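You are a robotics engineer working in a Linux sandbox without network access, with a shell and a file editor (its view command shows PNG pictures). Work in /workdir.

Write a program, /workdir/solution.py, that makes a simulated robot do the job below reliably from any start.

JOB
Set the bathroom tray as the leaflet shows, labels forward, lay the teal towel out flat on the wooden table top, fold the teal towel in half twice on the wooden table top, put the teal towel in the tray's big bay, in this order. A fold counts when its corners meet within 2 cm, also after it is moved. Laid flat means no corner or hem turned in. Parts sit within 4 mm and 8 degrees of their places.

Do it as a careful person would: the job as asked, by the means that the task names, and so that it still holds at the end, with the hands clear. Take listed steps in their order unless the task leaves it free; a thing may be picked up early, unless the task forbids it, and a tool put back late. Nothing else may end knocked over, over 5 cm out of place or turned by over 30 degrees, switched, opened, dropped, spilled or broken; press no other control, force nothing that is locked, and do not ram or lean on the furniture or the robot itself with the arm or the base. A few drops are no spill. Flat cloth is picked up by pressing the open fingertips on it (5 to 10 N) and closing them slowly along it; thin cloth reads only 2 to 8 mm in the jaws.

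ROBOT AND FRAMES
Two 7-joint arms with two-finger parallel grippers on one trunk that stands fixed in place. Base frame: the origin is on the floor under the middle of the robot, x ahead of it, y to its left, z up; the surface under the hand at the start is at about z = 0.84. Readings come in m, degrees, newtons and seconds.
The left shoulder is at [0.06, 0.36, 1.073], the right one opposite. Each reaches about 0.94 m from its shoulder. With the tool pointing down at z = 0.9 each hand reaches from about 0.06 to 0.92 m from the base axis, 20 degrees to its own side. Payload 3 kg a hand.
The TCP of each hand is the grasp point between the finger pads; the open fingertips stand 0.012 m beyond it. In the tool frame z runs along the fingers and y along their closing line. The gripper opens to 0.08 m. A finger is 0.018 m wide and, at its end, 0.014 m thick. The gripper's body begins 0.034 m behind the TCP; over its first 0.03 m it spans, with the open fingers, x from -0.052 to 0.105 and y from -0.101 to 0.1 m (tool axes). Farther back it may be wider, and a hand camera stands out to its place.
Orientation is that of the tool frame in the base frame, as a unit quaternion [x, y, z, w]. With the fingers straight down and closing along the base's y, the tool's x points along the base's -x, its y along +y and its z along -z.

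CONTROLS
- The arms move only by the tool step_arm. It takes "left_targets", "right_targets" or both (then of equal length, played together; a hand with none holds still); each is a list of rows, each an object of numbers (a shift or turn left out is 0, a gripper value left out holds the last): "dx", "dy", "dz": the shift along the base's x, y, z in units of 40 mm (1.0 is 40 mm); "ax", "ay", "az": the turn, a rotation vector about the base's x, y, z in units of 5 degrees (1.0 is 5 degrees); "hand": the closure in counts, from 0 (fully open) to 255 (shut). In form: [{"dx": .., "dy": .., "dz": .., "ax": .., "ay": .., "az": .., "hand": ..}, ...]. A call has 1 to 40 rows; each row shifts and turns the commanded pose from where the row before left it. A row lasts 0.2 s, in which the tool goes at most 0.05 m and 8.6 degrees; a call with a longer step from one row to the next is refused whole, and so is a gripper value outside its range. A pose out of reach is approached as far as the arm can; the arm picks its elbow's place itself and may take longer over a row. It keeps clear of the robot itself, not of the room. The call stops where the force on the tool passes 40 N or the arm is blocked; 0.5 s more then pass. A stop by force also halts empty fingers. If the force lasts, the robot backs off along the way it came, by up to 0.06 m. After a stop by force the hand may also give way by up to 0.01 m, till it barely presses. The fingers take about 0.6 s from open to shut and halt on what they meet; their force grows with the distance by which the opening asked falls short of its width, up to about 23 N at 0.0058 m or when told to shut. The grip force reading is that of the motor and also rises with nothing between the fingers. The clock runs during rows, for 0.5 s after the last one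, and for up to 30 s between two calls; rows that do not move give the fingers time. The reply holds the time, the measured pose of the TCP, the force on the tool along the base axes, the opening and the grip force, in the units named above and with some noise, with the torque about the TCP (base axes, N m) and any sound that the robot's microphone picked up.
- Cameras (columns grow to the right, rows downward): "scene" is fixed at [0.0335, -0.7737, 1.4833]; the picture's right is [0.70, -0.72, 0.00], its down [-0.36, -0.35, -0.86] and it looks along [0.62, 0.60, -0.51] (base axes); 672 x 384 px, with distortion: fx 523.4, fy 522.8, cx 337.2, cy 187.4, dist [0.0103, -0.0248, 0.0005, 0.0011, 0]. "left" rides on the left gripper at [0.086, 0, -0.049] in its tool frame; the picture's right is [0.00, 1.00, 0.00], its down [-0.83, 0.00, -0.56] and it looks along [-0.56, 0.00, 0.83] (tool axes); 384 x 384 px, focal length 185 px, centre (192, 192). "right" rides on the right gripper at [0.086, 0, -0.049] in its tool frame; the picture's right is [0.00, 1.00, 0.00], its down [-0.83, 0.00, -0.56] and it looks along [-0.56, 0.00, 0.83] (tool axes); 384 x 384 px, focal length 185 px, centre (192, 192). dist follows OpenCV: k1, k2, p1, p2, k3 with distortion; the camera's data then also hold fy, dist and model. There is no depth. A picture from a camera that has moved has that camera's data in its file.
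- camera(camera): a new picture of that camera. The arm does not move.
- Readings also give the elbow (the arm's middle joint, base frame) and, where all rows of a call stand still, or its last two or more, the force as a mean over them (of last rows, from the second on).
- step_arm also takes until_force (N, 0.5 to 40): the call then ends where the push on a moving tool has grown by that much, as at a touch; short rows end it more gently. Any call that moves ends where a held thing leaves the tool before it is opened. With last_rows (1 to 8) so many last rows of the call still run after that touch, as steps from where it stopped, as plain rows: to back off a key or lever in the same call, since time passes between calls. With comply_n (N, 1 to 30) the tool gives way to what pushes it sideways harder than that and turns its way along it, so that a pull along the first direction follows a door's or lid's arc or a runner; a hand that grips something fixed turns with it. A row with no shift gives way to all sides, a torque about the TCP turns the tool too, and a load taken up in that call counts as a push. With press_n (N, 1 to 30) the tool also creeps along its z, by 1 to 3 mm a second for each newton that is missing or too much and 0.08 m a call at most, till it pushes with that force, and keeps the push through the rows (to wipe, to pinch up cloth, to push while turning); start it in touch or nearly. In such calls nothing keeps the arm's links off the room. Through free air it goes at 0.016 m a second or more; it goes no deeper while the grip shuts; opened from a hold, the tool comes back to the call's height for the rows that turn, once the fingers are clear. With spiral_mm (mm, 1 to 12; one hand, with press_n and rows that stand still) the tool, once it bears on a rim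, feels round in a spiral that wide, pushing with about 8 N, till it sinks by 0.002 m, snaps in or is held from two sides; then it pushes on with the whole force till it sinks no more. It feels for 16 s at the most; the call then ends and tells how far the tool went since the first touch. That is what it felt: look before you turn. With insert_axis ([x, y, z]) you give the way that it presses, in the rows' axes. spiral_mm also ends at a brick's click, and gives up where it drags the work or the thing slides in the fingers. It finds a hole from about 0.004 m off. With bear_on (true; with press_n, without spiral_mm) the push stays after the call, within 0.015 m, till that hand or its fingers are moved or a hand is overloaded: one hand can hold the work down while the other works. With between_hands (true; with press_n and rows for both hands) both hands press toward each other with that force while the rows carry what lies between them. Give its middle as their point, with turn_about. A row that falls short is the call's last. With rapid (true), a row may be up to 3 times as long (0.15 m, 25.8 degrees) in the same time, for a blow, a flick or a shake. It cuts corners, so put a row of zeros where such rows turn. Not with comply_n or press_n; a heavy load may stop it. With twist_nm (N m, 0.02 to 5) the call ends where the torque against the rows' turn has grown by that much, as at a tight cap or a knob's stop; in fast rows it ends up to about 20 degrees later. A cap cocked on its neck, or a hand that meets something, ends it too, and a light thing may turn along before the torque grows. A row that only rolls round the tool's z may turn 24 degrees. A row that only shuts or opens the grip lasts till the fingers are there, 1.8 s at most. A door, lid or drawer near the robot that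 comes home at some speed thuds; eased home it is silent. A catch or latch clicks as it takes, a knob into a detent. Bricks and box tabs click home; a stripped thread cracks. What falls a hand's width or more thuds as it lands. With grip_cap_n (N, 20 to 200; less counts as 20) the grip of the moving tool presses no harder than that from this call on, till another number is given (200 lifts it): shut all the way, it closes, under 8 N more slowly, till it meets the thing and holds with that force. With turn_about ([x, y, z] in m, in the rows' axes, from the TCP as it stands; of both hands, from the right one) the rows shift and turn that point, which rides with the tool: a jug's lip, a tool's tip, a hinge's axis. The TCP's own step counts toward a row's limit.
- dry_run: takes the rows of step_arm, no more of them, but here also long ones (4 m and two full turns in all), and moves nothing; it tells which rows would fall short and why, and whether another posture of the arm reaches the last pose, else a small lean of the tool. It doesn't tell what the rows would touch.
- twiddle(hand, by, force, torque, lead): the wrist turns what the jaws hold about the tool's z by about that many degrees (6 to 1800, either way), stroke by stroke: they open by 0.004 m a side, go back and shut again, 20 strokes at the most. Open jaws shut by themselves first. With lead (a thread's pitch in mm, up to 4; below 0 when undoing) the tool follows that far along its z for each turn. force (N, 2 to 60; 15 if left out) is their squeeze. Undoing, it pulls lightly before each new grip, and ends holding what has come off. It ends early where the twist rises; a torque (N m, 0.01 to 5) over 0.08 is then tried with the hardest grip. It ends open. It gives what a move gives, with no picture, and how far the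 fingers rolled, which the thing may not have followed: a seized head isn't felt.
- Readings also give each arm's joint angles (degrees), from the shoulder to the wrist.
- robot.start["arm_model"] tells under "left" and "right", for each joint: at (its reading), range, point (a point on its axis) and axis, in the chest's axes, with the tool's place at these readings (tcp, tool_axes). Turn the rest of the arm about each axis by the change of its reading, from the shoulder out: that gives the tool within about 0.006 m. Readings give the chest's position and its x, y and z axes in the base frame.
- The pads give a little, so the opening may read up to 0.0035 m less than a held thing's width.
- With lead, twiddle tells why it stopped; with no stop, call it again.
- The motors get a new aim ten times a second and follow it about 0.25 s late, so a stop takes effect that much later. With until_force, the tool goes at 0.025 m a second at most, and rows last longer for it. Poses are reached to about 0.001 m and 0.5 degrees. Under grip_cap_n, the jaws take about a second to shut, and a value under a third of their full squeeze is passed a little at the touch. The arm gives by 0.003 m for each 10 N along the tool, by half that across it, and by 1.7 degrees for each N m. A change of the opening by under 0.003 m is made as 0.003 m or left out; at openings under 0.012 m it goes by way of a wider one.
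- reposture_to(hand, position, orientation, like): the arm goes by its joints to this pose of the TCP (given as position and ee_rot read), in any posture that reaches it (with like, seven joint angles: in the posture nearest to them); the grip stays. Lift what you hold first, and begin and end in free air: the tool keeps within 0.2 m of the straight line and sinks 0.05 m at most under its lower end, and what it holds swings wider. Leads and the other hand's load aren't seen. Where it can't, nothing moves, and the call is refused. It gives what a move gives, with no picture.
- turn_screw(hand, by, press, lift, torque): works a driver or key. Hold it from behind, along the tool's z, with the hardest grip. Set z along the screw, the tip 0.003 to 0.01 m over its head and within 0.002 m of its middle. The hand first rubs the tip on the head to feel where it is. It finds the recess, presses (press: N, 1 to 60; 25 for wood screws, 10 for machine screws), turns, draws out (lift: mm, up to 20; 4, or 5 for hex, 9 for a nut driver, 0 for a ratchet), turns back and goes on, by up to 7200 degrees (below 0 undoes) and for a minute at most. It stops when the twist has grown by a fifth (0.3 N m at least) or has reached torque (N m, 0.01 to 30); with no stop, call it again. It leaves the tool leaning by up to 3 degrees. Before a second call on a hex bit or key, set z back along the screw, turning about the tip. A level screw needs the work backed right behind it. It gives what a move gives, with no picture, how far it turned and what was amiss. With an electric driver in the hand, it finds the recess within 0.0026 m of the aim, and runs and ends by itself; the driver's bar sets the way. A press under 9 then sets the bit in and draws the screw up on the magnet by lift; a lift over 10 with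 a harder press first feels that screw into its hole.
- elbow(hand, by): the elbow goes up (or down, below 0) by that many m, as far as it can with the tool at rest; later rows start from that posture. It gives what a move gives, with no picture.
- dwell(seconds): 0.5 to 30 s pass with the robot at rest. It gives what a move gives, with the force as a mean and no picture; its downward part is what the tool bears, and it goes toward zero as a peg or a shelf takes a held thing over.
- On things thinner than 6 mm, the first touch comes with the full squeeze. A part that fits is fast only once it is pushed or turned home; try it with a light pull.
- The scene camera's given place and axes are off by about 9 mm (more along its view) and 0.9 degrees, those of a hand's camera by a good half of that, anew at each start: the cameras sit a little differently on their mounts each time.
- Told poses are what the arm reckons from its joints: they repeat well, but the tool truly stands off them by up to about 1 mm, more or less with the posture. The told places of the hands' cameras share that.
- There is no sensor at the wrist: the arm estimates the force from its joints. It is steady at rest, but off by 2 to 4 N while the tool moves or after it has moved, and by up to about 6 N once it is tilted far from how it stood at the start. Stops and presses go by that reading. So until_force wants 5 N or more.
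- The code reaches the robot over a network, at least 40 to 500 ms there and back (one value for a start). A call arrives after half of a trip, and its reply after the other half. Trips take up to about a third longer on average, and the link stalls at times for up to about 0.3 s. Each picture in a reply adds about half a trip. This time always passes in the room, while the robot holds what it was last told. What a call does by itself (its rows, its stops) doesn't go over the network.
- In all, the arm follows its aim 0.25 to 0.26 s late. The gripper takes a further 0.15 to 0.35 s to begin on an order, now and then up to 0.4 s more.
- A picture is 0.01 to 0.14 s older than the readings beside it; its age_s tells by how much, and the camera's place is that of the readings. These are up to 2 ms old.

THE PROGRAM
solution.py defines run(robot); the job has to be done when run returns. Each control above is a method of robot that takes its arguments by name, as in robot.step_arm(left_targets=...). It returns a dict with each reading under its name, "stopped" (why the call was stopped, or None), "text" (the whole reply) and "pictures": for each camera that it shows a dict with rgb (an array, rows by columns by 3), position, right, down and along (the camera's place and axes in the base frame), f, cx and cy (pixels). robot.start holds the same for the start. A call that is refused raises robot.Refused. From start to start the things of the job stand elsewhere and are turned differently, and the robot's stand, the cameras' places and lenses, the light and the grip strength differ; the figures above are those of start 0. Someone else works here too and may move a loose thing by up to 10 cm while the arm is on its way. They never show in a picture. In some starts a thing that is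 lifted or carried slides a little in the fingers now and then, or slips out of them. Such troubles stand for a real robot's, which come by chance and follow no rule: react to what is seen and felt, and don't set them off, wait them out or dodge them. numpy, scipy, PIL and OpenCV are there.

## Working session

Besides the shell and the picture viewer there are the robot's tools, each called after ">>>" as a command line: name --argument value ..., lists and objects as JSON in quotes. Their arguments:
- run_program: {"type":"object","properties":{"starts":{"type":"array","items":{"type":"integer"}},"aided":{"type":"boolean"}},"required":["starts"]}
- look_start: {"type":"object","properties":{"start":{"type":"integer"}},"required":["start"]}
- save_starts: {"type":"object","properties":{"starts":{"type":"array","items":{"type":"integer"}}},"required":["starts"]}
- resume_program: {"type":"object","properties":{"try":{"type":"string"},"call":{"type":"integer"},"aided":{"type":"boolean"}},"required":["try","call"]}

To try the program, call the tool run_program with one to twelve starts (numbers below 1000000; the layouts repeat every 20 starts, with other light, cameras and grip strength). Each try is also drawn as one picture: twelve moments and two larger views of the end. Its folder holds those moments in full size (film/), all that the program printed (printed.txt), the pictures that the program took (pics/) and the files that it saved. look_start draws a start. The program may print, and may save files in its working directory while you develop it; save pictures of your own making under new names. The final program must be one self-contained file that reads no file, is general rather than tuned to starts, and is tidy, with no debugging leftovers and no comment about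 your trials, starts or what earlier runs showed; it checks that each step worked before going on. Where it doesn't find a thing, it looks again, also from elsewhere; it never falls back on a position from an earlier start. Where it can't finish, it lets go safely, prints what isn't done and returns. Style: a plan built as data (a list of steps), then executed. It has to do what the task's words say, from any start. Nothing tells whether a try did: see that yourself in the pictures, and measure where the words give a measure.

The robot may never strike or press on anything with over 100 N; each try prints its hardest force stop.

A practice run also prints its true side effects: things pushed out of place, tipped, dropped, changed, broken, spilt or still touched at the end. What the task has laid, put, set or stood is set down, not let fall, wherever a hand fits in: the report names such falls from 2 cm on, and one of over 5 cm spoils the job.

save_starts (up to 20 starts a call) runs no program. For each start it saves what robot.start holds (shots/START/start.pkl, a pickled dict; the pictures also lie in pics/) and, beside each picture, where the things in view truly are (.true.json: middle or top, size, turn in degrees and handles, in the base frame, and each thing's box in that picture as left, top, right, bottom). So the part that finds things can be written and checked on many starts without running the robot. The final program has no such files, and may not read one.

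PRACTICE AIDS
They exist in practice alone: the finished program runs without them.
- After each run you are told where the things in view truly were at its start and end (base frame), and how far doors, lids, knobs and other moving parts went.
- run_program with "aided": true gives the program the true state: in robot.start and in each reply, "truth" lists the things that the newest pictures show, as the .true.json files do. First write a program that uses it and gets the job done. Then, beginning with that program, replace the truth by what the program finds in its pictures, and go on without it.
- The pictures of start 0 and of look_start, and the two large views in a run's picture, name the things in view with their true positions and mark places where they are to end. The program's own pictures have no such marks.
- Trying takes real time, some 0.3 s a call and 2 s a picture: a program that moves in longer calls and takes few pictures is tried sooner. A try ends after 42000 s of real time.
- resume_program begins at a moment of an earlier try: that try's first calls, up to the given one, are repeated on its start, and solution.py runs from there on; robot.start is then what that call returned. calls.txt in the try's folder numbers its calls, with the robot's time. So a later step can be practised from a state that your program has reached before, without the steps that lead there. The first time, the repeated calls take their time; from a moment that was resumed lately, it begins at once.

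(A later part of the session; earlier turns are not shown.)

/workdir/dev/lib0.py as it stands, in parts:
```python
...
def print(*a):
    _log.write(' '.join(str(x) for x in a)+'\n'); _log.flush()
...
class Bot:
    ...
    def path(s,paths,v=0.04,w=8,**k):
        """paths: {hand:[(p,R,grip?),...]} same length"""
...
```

View /workdir/v/a.png

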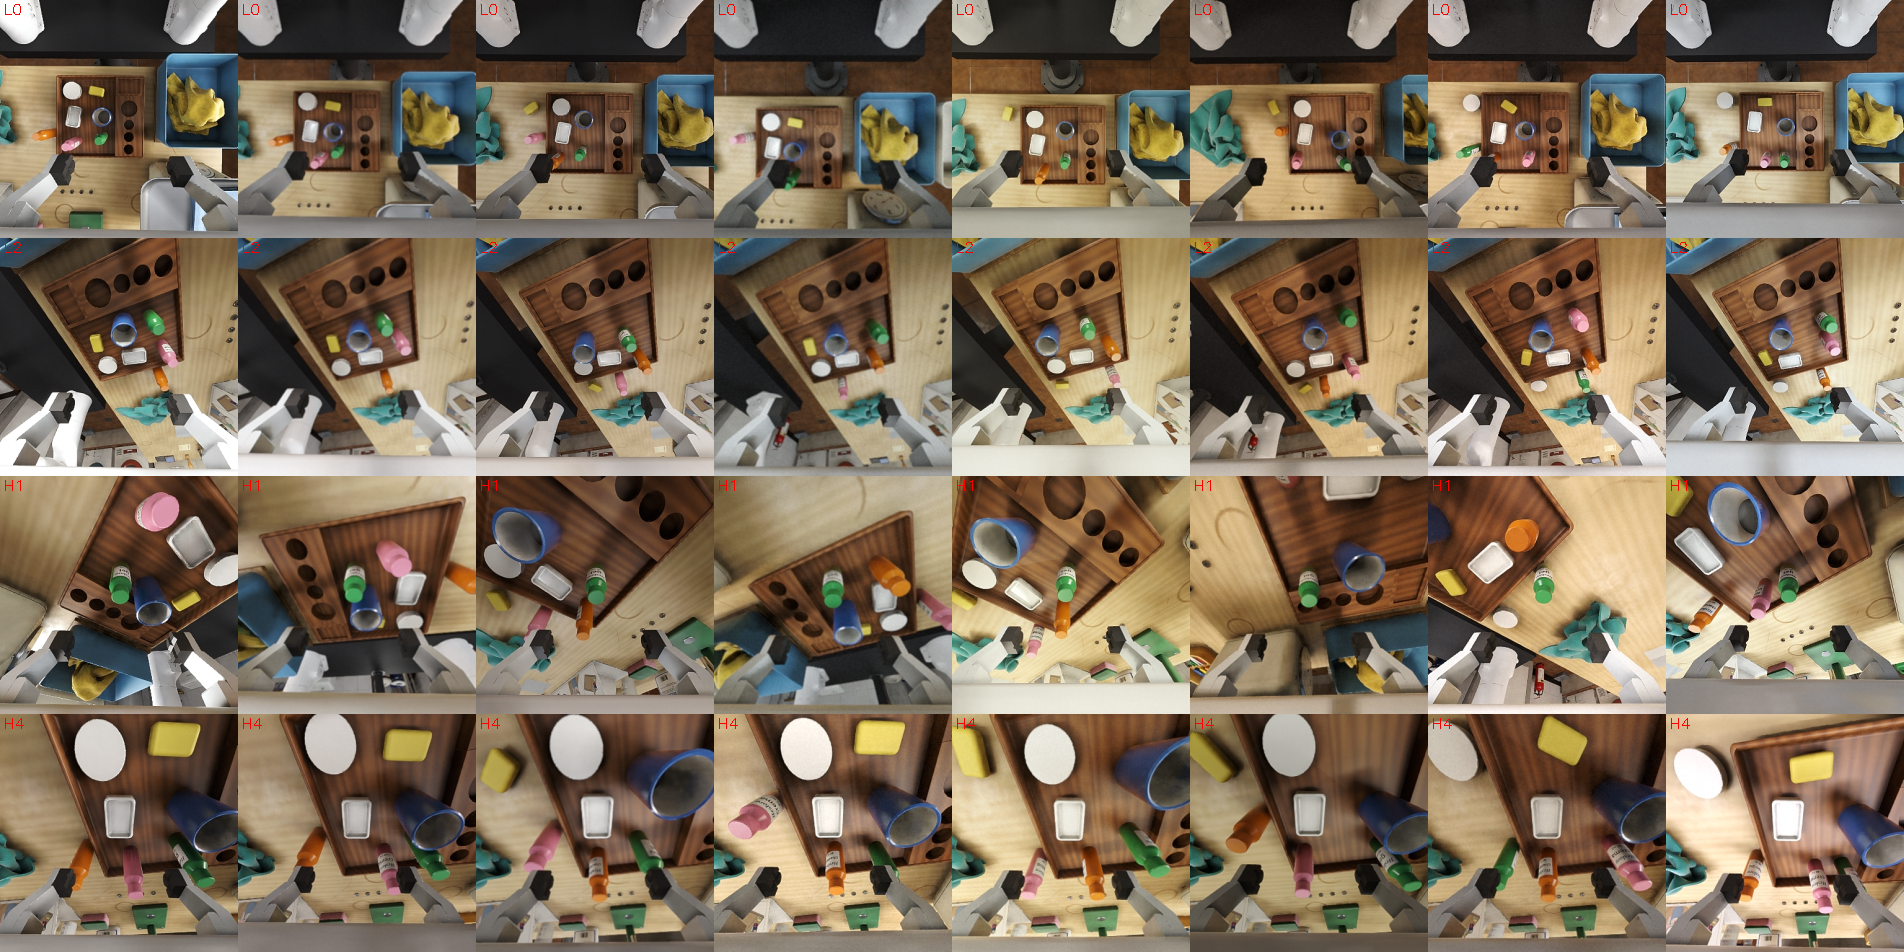

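```bash
cd /workdir && ls && ls dev runs
```

```text
dev
pics
runs
shots
solution.py
start0
v
dev:
core.py
dbg.py
e1.py
e10.py
e11.py
e12.py
e2.py
e3.py
e4.py
e5.py
e6.py
e7.py
e8.py
e9.py
last.sh
lib0.py
mock.py
multi.sh
show.py
tw0.py

runs:
002_start3
003_start0
004_start0
005_start0
006_start0
007_start0
008_start0
008_start16
009_start0
009_start20
009_start56
009_start76
010_start0
010_start20
010_start56
010_start76
011_start0
011_start20
011_start55
011_start68
012_start0
012_start35
012_start48
012_start76
013_start0
014_start0
014_start35
014_start48
014_start76
015_start35
016_start35
017_start101
017_start123
017_start166
017_start187
017_start209
017_start230
017_start251
017_start273
```

```bash
cd /workdir && cat dev/core.py dev/dbg.py dev/e12.py
```

```text
import math

import cv2
import numpy as np
from scipy import ndimage, optimize
from scipy.spatial.transform import Rotation

HANDS = ("left", "right")
SHOULDER = {"left": np.array([0.06, 0.36, 1.073]), "right": np.array([0.06, -0.36, 1.073])}
SIDE = {"left": 1.0, "right": -1.0}
TOOL_DOWN = np.diag([-1.0, 1.0, -1.0])
TABLE = 0.84
FINGERTIP = 0.012
WRIST_REACH = 0.705


class Setback(Exception):
    """A step did not work out; it may be tried again."""


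def unit(v):
    v = np.asarray(v, float)
    return v / max(np.linalg.norm(v), 1e-12)


def heading(v):
    return math.degrees(math.atan2(v[1], v[0]))


def towards(degrees):
    return np.array([math.cos(math.radians(degrees)), math.sin(math.radians(degrees))])


def left_of(v):
    return np.array([-v[1], v[0]])


def wrap(angle, period=360.0):
    return (angle + period / 2) % period - period / 2


def turned(v, degrees):
    """The plane vector or vectors v, turned about the origin."""
    c, s = towards(degrees)
    return np.asarray(v, float) @ np.array([[c, s], [-s, c]])


def pose(xy, z, yaw, lean=(0.0, 0.0)):
    """A tool pose: the TCP, the way its camera faces, and the way and degrees its fingers lean."""
    return np.array([xy[0], xy[1], z, yaw, lean[0], lean[1]], float)


def shifted(p, dx=0.0, dy=0.0, dz=0.0):
    return p + np.array([dx, dy, dz, 0, 0, 0])


def tool_axes(p):
    lean = Rotation.from_rotvec([p[5], -p[4], 0.0], degrees=True)
    return (lean * Rotation.from_euler("z", p[3], degrees=True)).as_matrix() @ TOOL_DOWN


def bearing(hand, xy):
    return heading(np.asarray(xy[:2]) - SHOULDER[hand][:2])


def wrist_turn(hand, xy, yaw):
    """About what the last joint reads at this yaw; it goes from -209 to 119."""
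    return SIDE[hand] * (yaw - bearing(hand, xy))


def easy_yaw(hand, xy, yaw, period=360.0):
    """The equivalent of the yaw that is nearest to the middle of the wrist's range."""
    middle = bearing(hand, xy) - 45.0 * SIDE[hand]
    return middle + wrap(yaw - middle, period)


def wrist_distance(hand, p):
    along = tool_axes(p)[:, 2]
    v = p[:3] - 0.207 * along - SHOULDER[hand]
    axial = v @ along
    return math.hypot(math.sqrt(max(v @ v - axial * axial, 0.0)) - 0.088, axial)


def in_reach(hand, p):
    """The pose, leaning away from the shoulder as far as is needed to reach it."""
    p = p.copy()
    for _ in range(70):
        if wrist_distance(hand, p) <= WRIST_REACH:
            break
        p[4:] += towards(bearing(hand, p))
    return p


def counts(opening):
    return float(np.clip(255.0 * (1.0 - opening / 0.08), 0.0, 255.0))


class Arms:
    """Moves the two arms along straight lines between poses and keeps the newest readings."""

    def __init__(self, robot):
        self.robot = robot
        self.now = robot.start

    def call(self, control, **arguments):
        try:
            reply = getattr(self.robot, control)(**arguments)
        except self.robot.Refused as refusal:
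            raise Setback(f"{control} was refused: {refusal}") from refusal
        if "left_position" in reply:
            self.now = reply
        return reply

    def axes(self, hand):
        return Rotation.from_quat(self.now[hand + "_ee_rot"]).as_matrix()

    def pose(self, hand):
        place, axes = np.array(self.now[hand + "_position"], float), self.axes(hand)
        lean = unit(axes[:2, 2]) * math.degrees(math.acos(np.clip(-axes[2, 2], -1, 1)))
        upright = Rotation.from_rotvec([-lean[1], lean[0], 0.0], degrees=True).as_matrix() @ axes
        about = bearing(hand, place) + SIDE[hand] * self.now[hand + "_joint angles"][6]
        return pose(place, place[2], about + wrap(heading(-upright[:, 0]) - about), lean)

    def width(self, hand):
        return self.now[hand + "_width"]

    def push(self, hand):
        return self.now[hand + "_ft_force"][2]

    def move(self, paths, step=0.045, turn=8.0, opening=None, **options):
        """Takes each hand through its list of poses; the hands pass their poses together."""
        paths = {h: [self.pose(h)] + list(np.atleast_2d(path)) for h, path in paths.items()}
        rows = {h: [] for h in paths}
        for leg in range(1, len(next(iter(paths.values())))):
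            spans = [path[leg] - path[leg - 1] for path in paths.values()]
            need = max(max(np.linalg.norm(s[:3]) / step, np.linalg.norm(s[3:]) / turn) for s in spans)
            for hand, path in paths.items():
                stops = np.linspace(path[leg - 1], path[leg], max(1, math.ceil(need - 1e-6)) + 1)
                rows[hand] += [self.row(a, b) for a, b in zip(stops, stops[1:])]
        if opening is not None:
            for hand_rows in rows.values():
                hand_rows[0]["hand"] = counts(opening)
        if step > 0.05 or turn > 8.3:
            options["rapid"] = True
        return self.play(rows, **options)

    def travel(self, paths, **options):
        """A brisk move through free air."""
        return self.move(paths, step=0.08, turn=20.0, **options)

    @staticmethod
    def row(a, b):
        turn = Rotation.from_matrix(tool_axes(b) @ tool_axes(a).T).as_rotvec(degrees=True)
        values = np.r_[(b[:3] - a[:3]) / 0.04, turn / 5.0]
        return {key: float(v) for key, v in zip(("dx", "dy", "dz", "ax", "ay", "az"), values)}

    def play(self, rows, **options):
        for first in range(0, len(next(iter(rows.values()))), 40):
            reply = self.call("step_arm", **{h + "_targets": r[first:first + 40] for h, r in rows.items()}, **options)
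            if reply["stopped"]:
                if "until_force" in options:
                    break
                raise Setback(reply["stopped"])
        return reply

    def grip(self, hands, openings, **options):
        """Takes the fingers through these openings with the arms at rest."""
        return self.play({h: [{"hand": counts(o)} for o in np.atleast_1d(openings)] for h in hands}, **options)

    def miss(self, hand, goal):
        """How far the hand stands from the pose: in m and in degrees."""
        turn = Rotation.from_matrix(tool_axes(goal) @ self.axes(hand).T).magnitude()
        return np.linalg.norm(self.pose(hand)[:3] - goal[:3]), math.degrees(turn)

# ---- debugging only
import time, os, pickle, traceback
_log=open('log.txt','a'); _t0=time.time(); START=int(os.getcwd().split('start')[-1].split('_')[0])
def log(*a):
    _log.write(' '.join(str(np.round(x,4).tolist()) if isinstance(x,np.ndarray) else ('%.4g'%x if isinstance(x,float) else str(x)) for x in a)+'\n'); _log.flush()
STD=('position','ee_rot','ft_force','moment','width','gripper_force','joint angles','elbow','joints allow','chest','time','mean force','stops so far')
_call=Arms.call; TR={}; NP=[0]
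def _dcall(s,control,**k):
    r=_call(s,control,**k)
    for t in r.get('truth') or []: TR[t['name']]=t
    if control!='camera':
        n=[l[:210] for l in r['text'].split('\n') if l and not any(x in l.split(':')[0] for x in STD)]
        if n: log('   NOTE',n)
    return r
Arms.call=_dcall
def mm(c): return '('+' '.join('%d'%round(1000*x) for x in c)+')'
def towel(a,tag):
    t=TR['teal towel']
    log(tag,'t%.0f/%.0f'%(a.now['time'],time.time()-_t0),'w',a.width('left'),a.width('right'),' '.join(mm(c) for c in t['own_corners']),t['lies_open'],t['top_z'])
    return np.array(t['own_corners'])
def snap(a,tag,cam='scene'):
    p=a.call('camera',camera=cam)['pictures'][cam]; NP[0]+=1
    cv2.imwrite('s%02d_%s.png'%(NP[0],tag),p['rgb'][:,:,::-1]); return p
def guarded(f):
    def run(robot):
        for t in robot.start.get('truth') or []: TR[t['name']]=t
        a=Arms(robot)
        try: f(a)
        except Setback as e: log('SETBACK',e); snap(a,'fail')
        except Exception:
            log(traceback.format_exc())
            if 'm_start' in os.getcwd(): raise
    return run
def keep(a,tag,h):
    p=a.call('camera',camera=h)['pictures'][h]
    pickle.dump(dict(p,hand=h,tcp=np.array(a.now[h+'_position']),axes=a.axes(h),width=a.width(h),truth=dict(TR)),open(tag+'.pkl','wb'))
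def goto(a,P):
    a.travel(P); a.play({h:[{}] for h in P})
@guarded
def run(a):
    goto(a,{'left':pose([0.50,0.08],1.17,0,(-34,0)),'right':pose([0.45,-0.35],1.17,0,(-20,0))}); keep(a,'L0','left'); keep(a,'R0','right')
    T=np.array(TR['wooden bathroom tray']['centre'][:2])
    goto(a,{'left':pose(T+[-0.04,0.0],1.08,0)}); keep(a,'L1','left')
    goto(a,{'left':pose(T+[0.0,0.03],1.10,-110)}); keep(a,'L2','left')
    goto(a,{'left':pose(T+[0.04,-0.06],1.10,-190)}); keep(a,'L3','left')
    for i,n in enumerate(['body lotion refill','shower gel refill','shampoo refill']):
        t=TR[n]; y=easy_yaw('left',t['centre'],t['yaw']+90); b=bearing('left',t['centre']); y=np.clip(y,b-200,b+110)
        goto(a,{'left':pose(t['centre'],1.01,y)}); keep(a,'H%d'%i,'left')
    goto(a,{'left':pose(T+[0.03,0.098],1.0,0)}); keep(a,'H3','left')
    goto(a,{'left':pose([0.35,0.40],1.15,-30)})
    goto(a,{'right':pose(T+[-0.03,-0.05],1.10,20)}); keep(a,'R1','right')
    goto(a,{'right':pose(T+[0.02,-0.08],1.10,130)}); keep(a,'R2','right')
    for i,n in enumerate(['china soap dish','lemon soap','tooth mug','mug cover']):
        t=TR[n]; y=45+wrap(t['yaw']-45,180)
        goto(a,{'right':pose(t['centre'],0.975 if i!=2 else 1.0,y)}); keep(a,'H%d'%(i+4),'right')
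    goto(a,{'right':pose([0.5,-0.35],1.15,0,(-34,0))}); keep(a,'R3','right')
    if START==101:
        goto(a,{'left':pose([0.45,0.0],1.06,-90),'right':pose([0.45,-0.16],1.13,90,(0,56))}); keep(a,'S0','right'); log(a.pose('left'),a.pose('right'))
        a.grip(['left'],0.03); keep(a,'S1','right'); keep(a,'S1l','left')
        goto(a,{'right':pose([0.45,-0.22],1.13,90,(0,56))});goto(a,{'left':pose([0.45,0.0],1.06,0)}); keep(a,'S2','right'); log(a.pose('left'),a.pose('right'))
```

```bash
cd /workdir && cat dev/tw0.py dev/e9.py dev/e11.py
```

```text
def tip_drop(p):
    ax=tool_axes(p); return 0.012*abs(ax[2,2])+0.009*abs(ax[2,0])
def pinch(a,G,w0=0.045,n=3,f=7,lo=0.0035):
    a.move({h:[pose(p,TABLE+0.04+lo,p[3],p[4:]),pose(p,TABLE+lo+tip_drop(p),p[3],p[4:])] for h,p in G.items()},step=0.04,opening=w0)
    a.grip(list(G),np.linspace(w0,0,n+1)[1:],press_n=f)
def held(a,*hs):
    for h in hs:
        if a.width(h)<0.0015: raise Setback(h+' empty')
def overview(a,xf,yt,tag,hands=HANDS):
    a.move({h:shifted(a.pose(h),dz=0.07) for h in hands})
    a.travel({'left':pose([xf+0.08,yt+0.14],1.15,-45),'right':pose([xf+0.20,yt-0.22],1.16,0,(-34,0))})
    snap(a,tag,'right'); return towel(a,tag)[:,:2]
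def stretch(a,most):
    L,R=a.pose('left'),a.pose('right'); e=unit(R[:2]-L[:2]); s0=np.linalg.norm(R[:2]-L[:2])
    r=a.move({'right':pose(L[:2]+e*most,R[2],R[3],R[4:])},step=0.01,until_force=7)
    s=np.linalg.norm(a.pose('right')[:2]-a.pose('left')[:2]); log('stretch',s0,s,bool(r['stopped']),np.array(a.now['left_ft_force']),np.array(a.now['right_ft_force'])); return s
def edge_grip(hand,hem,n,yaw,bite,gap,layers,lean=(0,0)):
    w0=bite+gap; tilt=math.degrees(math.asin((layers-1)*0.0055/(w0+0.014)))
    p=pose(hem+n*(bite-gap)/2,0.86,yaw,n*tilt+lean); p=in_reach(hand,p); ax=tool_axes(p)
    p[:2]-=ax[:2,2]*0.012
    p[2]=TABLE+0.003+tip_drop(p)+abs(ax[2,1])*(w0/2+0.01)
    return p,ax[:,1]*np.sign(ax[:2,1]@n),w0
def plough(a,G,f=7,k=1.0,n=8):
    w0=next(iter(G.values()))[2]
    a.travel({h:shifted(g[0],dz=0.06) for h,g in G.items()},opening=w0)
    a.move({h:g[0] for h,g in G.items()},step=0.03)
    rows={h:[{}]+[dict(zip(('dx','dy','dz'),map(float,k*g[1]*w0/2/n/0.04*(i<n-1))),hand=counts(w0*(1-(i+1)/n))) for i in range(n)]+[{},{}] for h,g in G.items()}
    a.play(rows,press_n=f)
    log('   plough',*[mm(a.pose(h)[:3]-g[0][:3]) for h,g in G.items()],*[a.width(h) for h in G])
def spread(a,xf,yt):
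    C=towel(a,'start'); A,B=C[2,:2],C[3,:2]
    e=unit(B-A); n=left_of(e)
    L=pose(A+e*0.025+n*0.012,1.05,heading(e),18*e); R=pose(B-e*0.025+n*0.012,1.05,heading(e)+180,-18*e)
    a.travel({'left':L,'right':R})
    pinch(a,{'left':L,'right':R}); held(a,'left','right')
    y0=yt-0.055; x0=min(xf+0.35,0.06+math.sqrt(0.83**2-(y0-0.36)**2))
    def pair(xy,z,d,sep=0.243,t=15):
        e=towards(d); return in_reach('left',pose(xy,z,d,t*e)),in_reach('right',pose(xy+e*sep,z,d+180,-t*e))
    def go(W,**k):
        a.move({'left':[w[0] for w in W],'right':[w[1] for w in W]},**k)
        if max(a.miss(h,p)[0] for h,p in zip(HANDS,W[-1]))>0.015: raise Setback('short')
    st=np.array([x0,y0])
    go([(shifted(L,*(n*0.03),-0.05),shifted(R,*(n*0.03),-0.05)),pair(st-[0.12,0],1.28,-75),pair(st-[0.03,0],1.28,-85)],step=0.04)
    go([pair(st,1.27,-88)],step=0.008)
    D=[0,.05,.11,.19,.27,.34,.385]; Hh=[.43,.375,.35,.30,.22,.13,.03]
    dmax=min(0.385,x0-0.315)
    go([pair(st-[d,0],TABLE+np.interp(d,D,Hh),-88) for d in [x for x in D[1:] if x<dmax-0.01]+[dmax]],step=0.03)
    a.grip(['right'],0.05)
    R=a.pose('right'); L=pose([x0-0.385,y0+0.02],0.865,-88,[0,-15])
    go([(L,shifted(R,0.02,-0.02,0.06))])
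    a.travel({'right':pose([x0-0.04,yt-0.25],1.05,45)})
    snap(a,'stage1','right'); C=towel(a,'look')[:,:2]
    e=unit(C[2]-C[1]); n=left_of(e)
    R=pose(C[1]+e*0.025+n*0.015,0.95,heading(-e))
    a.travel({'right':R}); pinch(a,{'right':R},0.05); towel(a,'p2'); held(a,'left','right')
    def pair2(xy,z,d,sep,t=0):
        e=towards(d); return in_reach('left',pose(xy,z,d-90,t*e)),in_reach('right',pose(xy+e*sep,z,d,-t*e))
    y=yt-0.045; st=np.array([max(xf-0.005,0.33),y])
    go([(L,pose(R[:2]-[0.03,0.03],0.98,-10)),(L,pose(L[:2]+0.28*towards(-45),1.05,-45)),pair2(np.array([0.36,y]),1.18,-70,0.29),pair2(st,1.18,-90,0.30)],step=0.045)
    sep=stretch(a,0.38)-0.008
    towel(a,'hang')
    go([pair2(st+[d,0],TABLE+z,-90,sep) for d,z in ((0.04,0.285),(0.09,0.26),(0.15,0.22),(0.21,0.16),(0.265,0.09),(0.295,0.027))],step=0.03); towel(a,'laid')
    a.grip(HANDS,0.05)
    return overview(a,xf,yt,'flat')
def order(C):
    m=C.mean(0); return [int(np.argmax((C-m)@v)) for v in ([-1,1],[-1,-1],[1,-1],[1,1])]
def fold1(a,C,bite,hrel,beyond,k):
    nl,nr,fr,fl=order(C); src,dst=(nl,nr),(fl,fr)
    e=unit(C[nr]-C[nl]); n=left_of(e); G={}
    for h,s,ee in (('left',nl,e),('right',nr,-e)):
        G[h]=edge_grip(h,C[s]+ee*0.022,n,heading(ee),bite,0.012,1)
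    plough(a,G,k=k); towel(a,'f1 pinch'); held(a,*HANDS)
    sep=np.linalg.norm(a.pose('left')[:2]-a.pose('right')[:2]); e2=unit(C[fr]-C[fl]); mid=(C[fr]+C[fl])/2-left_of(e2)*beyond; P={}
    for h,sg in (('left',-1),('right',1)):
        p=a.pose(h); p1=mid+sg*e2*sep/2
        P[h]=[in_reach(h,pose(p[:2]+(p1-p[:2])*t,TABLE+z,p[3])) for t,z in ((0.1,0.06),(0.45,0.135),(0.6,0.13),(0.9,0.06),(1,hrel))]
    a.move(P,step=0.03); towel(a,'f1 end')
    a.grip(HANDS,0.05)
    return src,dst
def fold2(a,C,src,dst,bite,hrel,beyond,bias,k,lean):
    s=(C[src[1]]+C[dst[1]])/2; d=(C[src[0]]+C[dst[0]])/2; n=unit(d-s); side=left_of(n)
    s=s+n*min(0,(C[src[1]]-s)@n,(C[dst[1]]-s)@n)
    plough(a,{'right':edge_grip('right',s+side*bias,n,heading(n)-90,bite,0.008,2.3)},k=k); towel(a,'f2 pinch'); held(a,'right')
    p=a.pose('right'); p1=d+side*bias-n*beyond
    a.move({'right':[pose(p[:2]+(p1-p[:2])*t,TABLE+z,p[3],p[4:]*(1-t)-n*lean*t) for t,z in ((0.08,0.06),(0.42,0.17),(0.6,0.165),(0.9,0.08),(1,hrel))]},step=0.03); towel(a,'f2 end'); snap(a,'f2','left')
    a.grip(['right'],0.06)
def gaps(C): return ' '.join('%d-%d %s'%(i,j,mm(C[i]-C[j])) for i,j in ((0,1),(3,2),(0,3),(1,2)) if np.linalg.norm(C[i]-C[j])<0.1)
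V=[dict(f1=(0.038,0.03,0.034,1.0),f2=(0.055,0.045,0.055,0.05,1.0,15)),
   dict(f1=(0.038,0.03,0.034,1.0),f2=(0.045,0.045,0.045,0.05,1.0,0)),
   dict(f1=(0.030,0.03,0.028,1.0),f2=(0.055,0.045,0.055,0.065,1.0,15)),
   dict(f1=(0.038,0.025,0.034,0.8),f2=(0.055,0.04,0.055,0.035,0.8,0))]
@guarded
def run(a):
    T=TR['wooden table top']['top']; xf,yt=T[0]-0.415,T[1]+0.26-0.03
    v=V[START//20%4]; log(v)
    C=spread(a,xf,yt)
    src,dst=fold1(a,C,*v['f1'])
    C=overview(a,xf,yt,'fold1'); log('GAPS',gaps(C))
    fold2(a,C,src,dst,*v['f2'])
    C=overview(a,xf,yt,'fold2',['right']); log('GAPS',gaps(C))
def frame():
    t=TR['teal towel']; C=np.array(t['own_corners'])[:,:2]; m=np.array(t['centre'][:2]); c=C.mean(0)
    d=m-c; best=max((np.array(ax,float) for ax in ([1,0],[-1,0],[0,1],[0,-1])),key=lambda ax:d@ax)
    ang=math.degrees(math.atan2(0.070,0.102)); sg=np.sign(best[0]*d[1]-best[1]*d[0]); n=turned(unit(d),-sg*ang); side=-left_of(n)*sg
    return C,c,n,side
def prot(tag):
    C,c,n,side=frame(); o=[2,3,0,1]
    log(tag,'A B C0 C1 out',mm(-(C[o]-C[2])@n),'side',mm((C[o]-C[2])@side),'n',round(heading(n)),'mid',mm(TR['teal towel']['centre']),TR['teal towel']['lies_open'])
def carry(a,bite,gap,layers,bias,beyond,path,target,to,flip=False,k=1.0,f=7):
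    C,c,n,side=frame(); prot('before')
    hem=c+n*min((C-c)@n)-side*(0.072-bias); length=0.215
    turn=wrap(to+(180 if flip else 0)-heading(n)); yaw=20+wrap(heading(n)+90+turn/2-20,180)-turn/2
    g=edge_grip('right',hem,n,yaw,bite,gap,layers)
    plough(a,{'right':g},k=k,f=f); held(a,'right')
    p=a.pose('right'); n2=towards(to); s2=turned(side,turn); y2=p[3]+turn
    far=np.array(target)+n2*length/2+s2*bias; fin=far-n2*(length-beyond)
    a.move({'right':[pose(p[:2]+n*0.02,TABLE+0.08,p[3],p[4:]),pose(p[:2]+n*0.10,TABLE+0.18,p[3]),pose(p[:2]+n*0.13,TABLE+0.24,p[3]),pose(far,TABLE+0.24,y2)]},step=0.03)
    held(a,'right')
    a.move({'right':[pose(far+(fin-far)*t,TABLE+z,y2,n2*l) for t,z,l in path]},step=0.02)
    a.grip(['right'],0.07); a.move({'right':shifted(a.pose('right'),*(-n2*0.01),0.07)})
    a.travel({'right':pose([target[0]+0.05,target[1]],1.08,0,(-34,0))}); snap(a,'end','right'); prot('after')
ROUND=lambda l,h: ((0,0.205,0),(0.2,0.165,0),(0.5,0.13,l*0.4),(0.8,0.085,l*0.8),(1,h,l))
STEEP=lambda l,h: ((0,0.205,0),(0.12,0.16,0),(0.5,0.10,l*0.4),(0.85,0.05,l*0.8),(1,h,l))
DRAG=lambda l,h: ((-0.2,0.205,0),(0.0,0.165,0),(0.3,0.13,l*0.4),(0.6,0.085,l*0.8),(0.8,h+0.005,l),(1,h,l))
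@guarded
def run(a):
    a.travel({'left':pose([0.36,0.25],1.15,-45)})
    T=(0.50,-0.30)
    log('round lean0'); carry(a,0.065,0.01,4.2,0.03,0.05,ROUND(0,0.035),T,0)
    log('drag lean0'); carry(a,0.055,0.01,4.2,0.03,0.05,DRAG(0,0.035),T,90)
    log('flip'); carry(a,0.055,0.01,4.2,0.03,0.05,ROUND(0,0.04),T,180,True)
    log('steep -15'); carry(a,0.055,0.01,4.2,0.03,0.05,STEEP(-15,0.035),T,90)
```

```bash
cd /workdir && cat dev/show.py dev/last.sh dev/multi.sh dev/mock.py; python3 dev/show.py v/a.png 1.5 2 runs/017_start101/{S0,S1,S1l,S2}.pkl; cat runs/017_start101/log.txt
```

```text
import sys,pickle,cv2,numpy as np
# show.py out scale cols files...
out=sys.argv[1]; sc=float(sys.argv[2]); cols=int(sys.argv[3]); ims=[]
for f in sys.argv[4:]:
    im=pickle.load(open(f,'rb'))['rgb'][:,:,::-1] if f.endswith('.pkl') else cv2.imread(f)
    im=cv2.resize(im,None,fx=sc,fy=sc,interpolation=cv2.INTER_CUBIC if sc>1 else cv2.INTER_AREA)
    cv2.putText(im,f.split('/')[-1][:-4],(3,14),0,0.5,(0,0,255),1); ims.append(im)
H=max(i.shape[0] for i in ims); W=max(i.shape[1] for i in ims)
ims=[np.pad(i,((0,H-i.shape[0]),(0,W-i.shape[1]),(0,0))) for i in ims]
while len(ims)%cols: ims.append(0*ims[0])
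cv2.imwrite(out,np.vstack([np.hstack(ims[i:i+cols]) for i in range(0,len(ims),cols)]))
#!/bin/bash
# last.sh scale cols [n-th last]
cd /workdir; date; R=$(ls -d runs/* | tail -${3:-1} | head -1); echo $R; cat $R/log.txt | cut -c1-330;  python3 dev/show.py v/a.png ${1:-0.7} ${2:-4} $R/s[0-9]*.png
#!/bin/bash
# multi.sh runprefix scale pattern...
cd /workdir; date; P=$1; SC=$2; shift; shift; F=""; N=0
for R in $(ls -dv runs/${P}_*); do echo "## $R"; [ -z "$Q" ] && cat $R/log.txt | cut -c1-260; N=0; for p in "$@"; do f=$(ls $R/s*_$p.png 2>/dev/null | head -1); F="$F ${f:-/workdir/v/none.png}"; N=$((N+1)); done; done
python3 dev/show.py v/a.png $SC ${COLS:-$N} $F
"""smoke test: python3 dev/mock.py START  (kinematics only, start pictures and truth)"""
import sys,os,pickle,json,runpy,numpy as np
from scipy.spatial.transform import Rotation as Rot
S=int(sys.argv[1]); L=S%20
class Mock:
    class Refused(Exception): pass
    def __init__(s):
        s.start=pickle.load(open(f'/workdir/shots/{L}/start.pkl','rb')); T={}
        for c in ['scene','right','left']:
            for t in json.load(open(f'/workdir/shots/{L}/pics/000_{c}.true.json'))['things']: T[t['name']]=t
        s.start['truth']=list(T.values()); s.d={k:v for k,v in s.start.items() if k!='pictures'}; s.d['text']=''
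    def step_arm(s,**k):
        n=[len(k[h+'_targets']) for h in ('left','right') if h+'_targets' in k]; assert len(set(n))==1 and 1<=n[0]<=40
        for h in ('left','right'):
            for r in k.get(h+'_targets',[]):
                d=np.array([r.get(a,0) for a in ('dx','dy','dz')])*0.04; a=np.array([r.get(a,0) for a in ('ax','ay','az')])*5; m=3 if k.get('rapid') else 1
                assert np.linalg.norm(d)<=0.05*m+1e-9 and np.linalg.norm(a)<=8.6*m,(d,a); assert 0<=r.get('hand',0)<=255
                s.d[h+'_position']=list(np.array(s.d[h+'_position'])+d); s.d[h+'_ee_rot']=list((Rot.from_rotvec(np.radians(a))*Rot.from_quat(s.d[h+'_ee_rot'])).as_quat())
                p=s.d[h+'_position']; sg=1 if h=='left' else -1; q=list(s.d[h+'_joint angles']); q[6]+=sg*a[2]-sg*np.degrees(np.arctan2(p[1]-sg*.36,p[0]-.06)-np.arctan2(p[1]-d[1]-sg*.36,p[0]-d[0]-.06)); s.d[h+'_joint angles']=q
                if not -209<q[6]<119: print('JOINT7',h,round(q[6]),np.round(p,2))
                if 'hand' in r: s.d[h+'_width']=max(0.0045,0.08*(1-r['hand']/255))
        s.d['time']+=0.2*n[0]+0.5; return dict(s.d,pictures={})
    def camera(s,camera): return dict(pictures={camera:s.start['pictures'][camera]},truth=s.d['truth'],stopped=None,text='')
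    def __getattr__(s,n): return lambda **k: dict(s.d,pictures={})
os.makedirs(f'/tmp/m_start{S}',exist_ok=True); os.chdir(f'/tmp/m_start{S}'); open('log.txt','w')
m=Mock(); runpy.run_path('/workdir/solution.py')['run'](m); print('mock ok, sim time %.0f'%m.d['time'])
[0.4498, 0.0006, 1.0596, -90.1621, 0.0809, -0.0812] [0.45, -0.1604, 1.1308, 90.0, 0.2529, 55.8829]
[0.4502, -0.0001, 1.0601, -0.2292, 0.2287, -0.2296] [0.4496, -0.2201, 1.1289, 90.2757, -0.3885, 56.2822]
```

View /workdir/v/a.png

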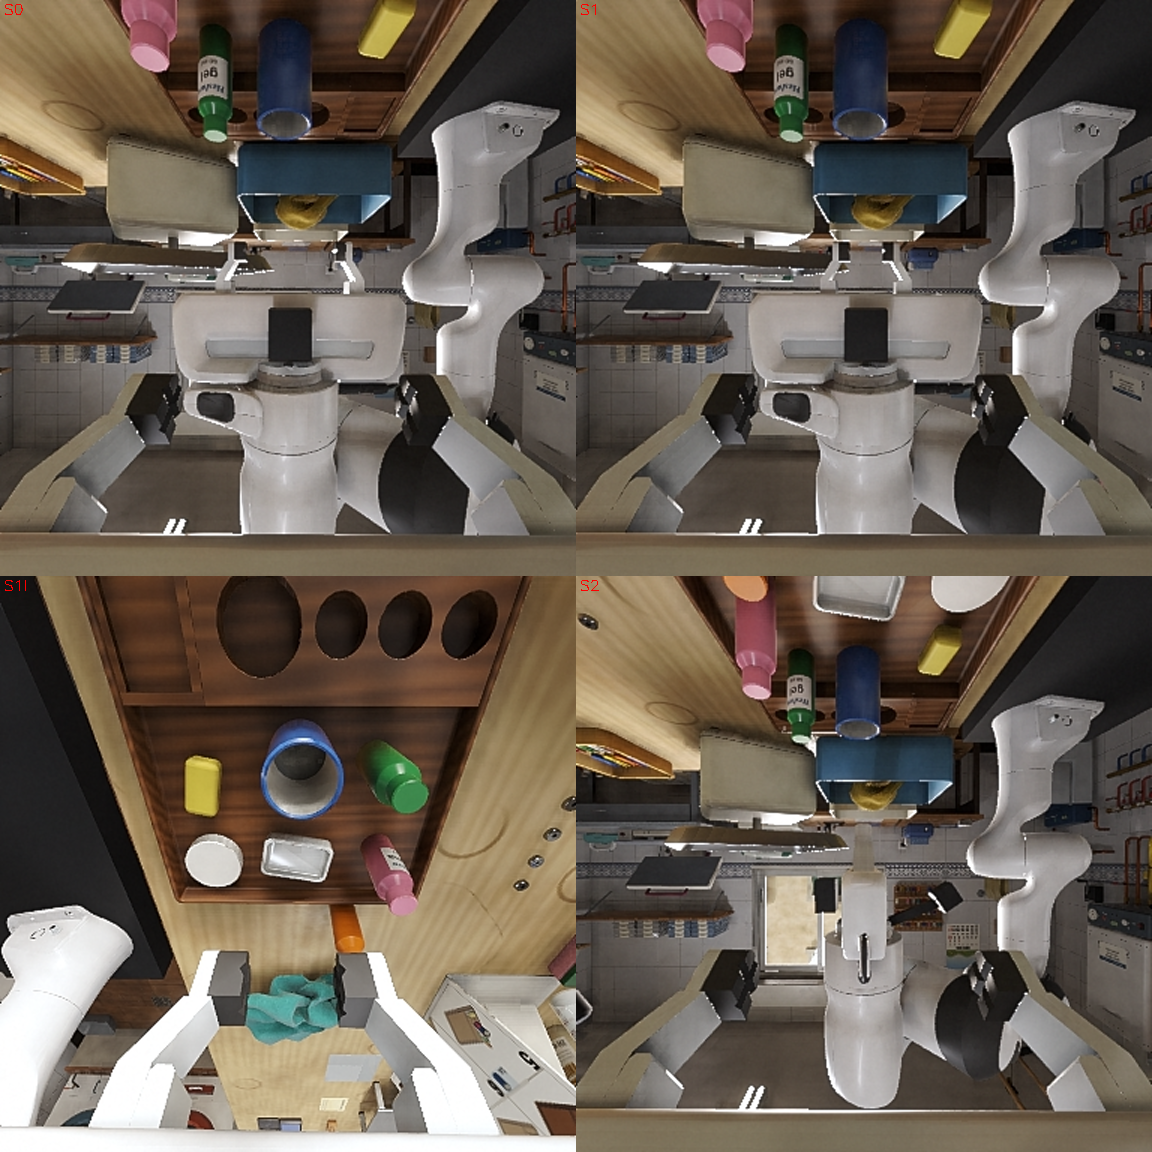

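```bash
cd /workdir && cat > dev/rect.py <<'E'
import pickle,cv2,numpy as np
def load(f): return pickle.load(open(f,'rb'))
def proj(p,X):
    X=np.asarray(X,float)-np.array(p['position']); z=X@np.array(p['along'])
    return np.stack([p['cx']-.5+p['f']*(X@np.array(p['right']))/z,p['cy']-.5+p['f']*(X@np.array(p['down']))/z],-1)
def plane(p,o,u,v,nu,nv,res,grid=0.02):
    U,V=np.meshgrid(np.arange(nu)*res,np.arange(nv)*res)
    X=np.array(o)+U[...,None]*np.array(u)+V[...,None]*np.array(v)
    q=proj(p,X).astype(np.float32)
    im=cv2.remap(np.ascontiguousarray(p['rgb'][:,:,::-1]),q[...,0],q[...,1],cv2.INTER_CUBIC)
    if grid:
        g=im.copy(); s=round(grid/res); g[::s]=(0,0,255); g[:,::s]=(0,0,255); im=cv2.addWeighted(im,.7,g,.3,0)
    return im
E
python3 - <<'E'
import sys; sys.path.insert(0,'dev')
from rect import *
p=load('runs/017_start101/S2.pkl'); a=plane(p,[0.45-0.14,0,1.06+0.2],[1,0,0],[0,0,-1],560,480,0.0005)
p=load('runs/017_start101/S0.pkl'); b=plane(p,[0.45-0.14,0,1.06+0.2],[1,0,0],[0,0,-1],560,480,0.0005)
cv2.imwrite('v/a.png',np.hstack([a,b]))
for k,t in p['truth'].items(): print(k,{a:b for a,b in t.items() if a in('centre','size','yaw','top','top_z')})
E
```

```text
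shampoo refill {'centre': [0.514, -0.16, 0.888], 'size': [0.032, 0.032, 0.096], 'yaw': 31.0}
shower gel refill {'centre': [0.523, 0.019, 0.894], 'size': [0.032, 0.032, 0.096], 'yaw': 11.0}
body lotion refill {'centre': [0.541, -0.073, 0.894], 'size': [0.032, 0.032, 0.096], 'yaw': 133.0}
tooth mug {'centre': [0.456, 0.024, 0.887], 'size': [0.054, 0.054, 0.082], 'yaw': 69.0}
china soap dish {'centre': [0.455, -0.082, 0.856], 'size': [0.072, 0.046, 0.02], 'yaw': -10.0}
lemon soap {'centre': [0.367, -0.005, 0.856], 'size': [0.052, 0.03, 0.02], 'yaw': -102.0}
mug cover {'centre': [0.365, -0.09, 0.854], 'size': [0.06, 0.06, 0.016], 'yaw': -90.0}
teal towel {'centre': [0.461, -0.387, 0.86], 'top_z': 0.909}
wooden table top {'top': [0.695, -0.4, 0.84], 'size': [1.68, 0.83], 'yaw': -90.0}
tray's big bay {'top': [0.455, -0.036, 0.846], 'size': [0.192, 0.264], 'yaw': -90.0}
stud press lever {'centre': [0.806, -0.04, 1.162]}
wooden bathroom tray {'centre': [0.455, 0.01, 0.855], 'size': [0.3, 0.28, 0.03], 'yaw': -90.0}
stud press ram {'centre': [0.855, -0.04, 0.986]}
press stud {'centre': [0.73, -0.13, 0.842], 'size': [0.015, 0.015, 0.005], 'yaw': 90.0}
face towel {'centre': [0.69, 0.322, 1.039], 'top_z': 1.046}
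laundry scale pan {'centre': [0.689, 0.319, 1.035]}
yellow t-shirt {'centre': [0.418, 0.307, 0.89], 'top_z': 0.973}
small blue tub {'centre': [0.409, 0.311, 0.894], 'size': [0.215, 0.262, 0.085], 'yaw': -90.0}
laundry scale {'centre': [0.686, 0.321, 0.915], 'size': [0.2, 0.228, 0.15], 'yaw': -120.0}
sponge {'centre': [0.88, -0.25, 0.856], 'top_z': 0.872}
small cream tub {'centre': [0.422, 0.501, 0.902], 'size': [0.155, 0.235, 0.1], 'yaw': -90.0}
bathroom tray leaflet {'centre': [0.795, -0.525, 0.973], 'size': [0.42, 0.193, 0.265], 'yaw': -90.0}
```

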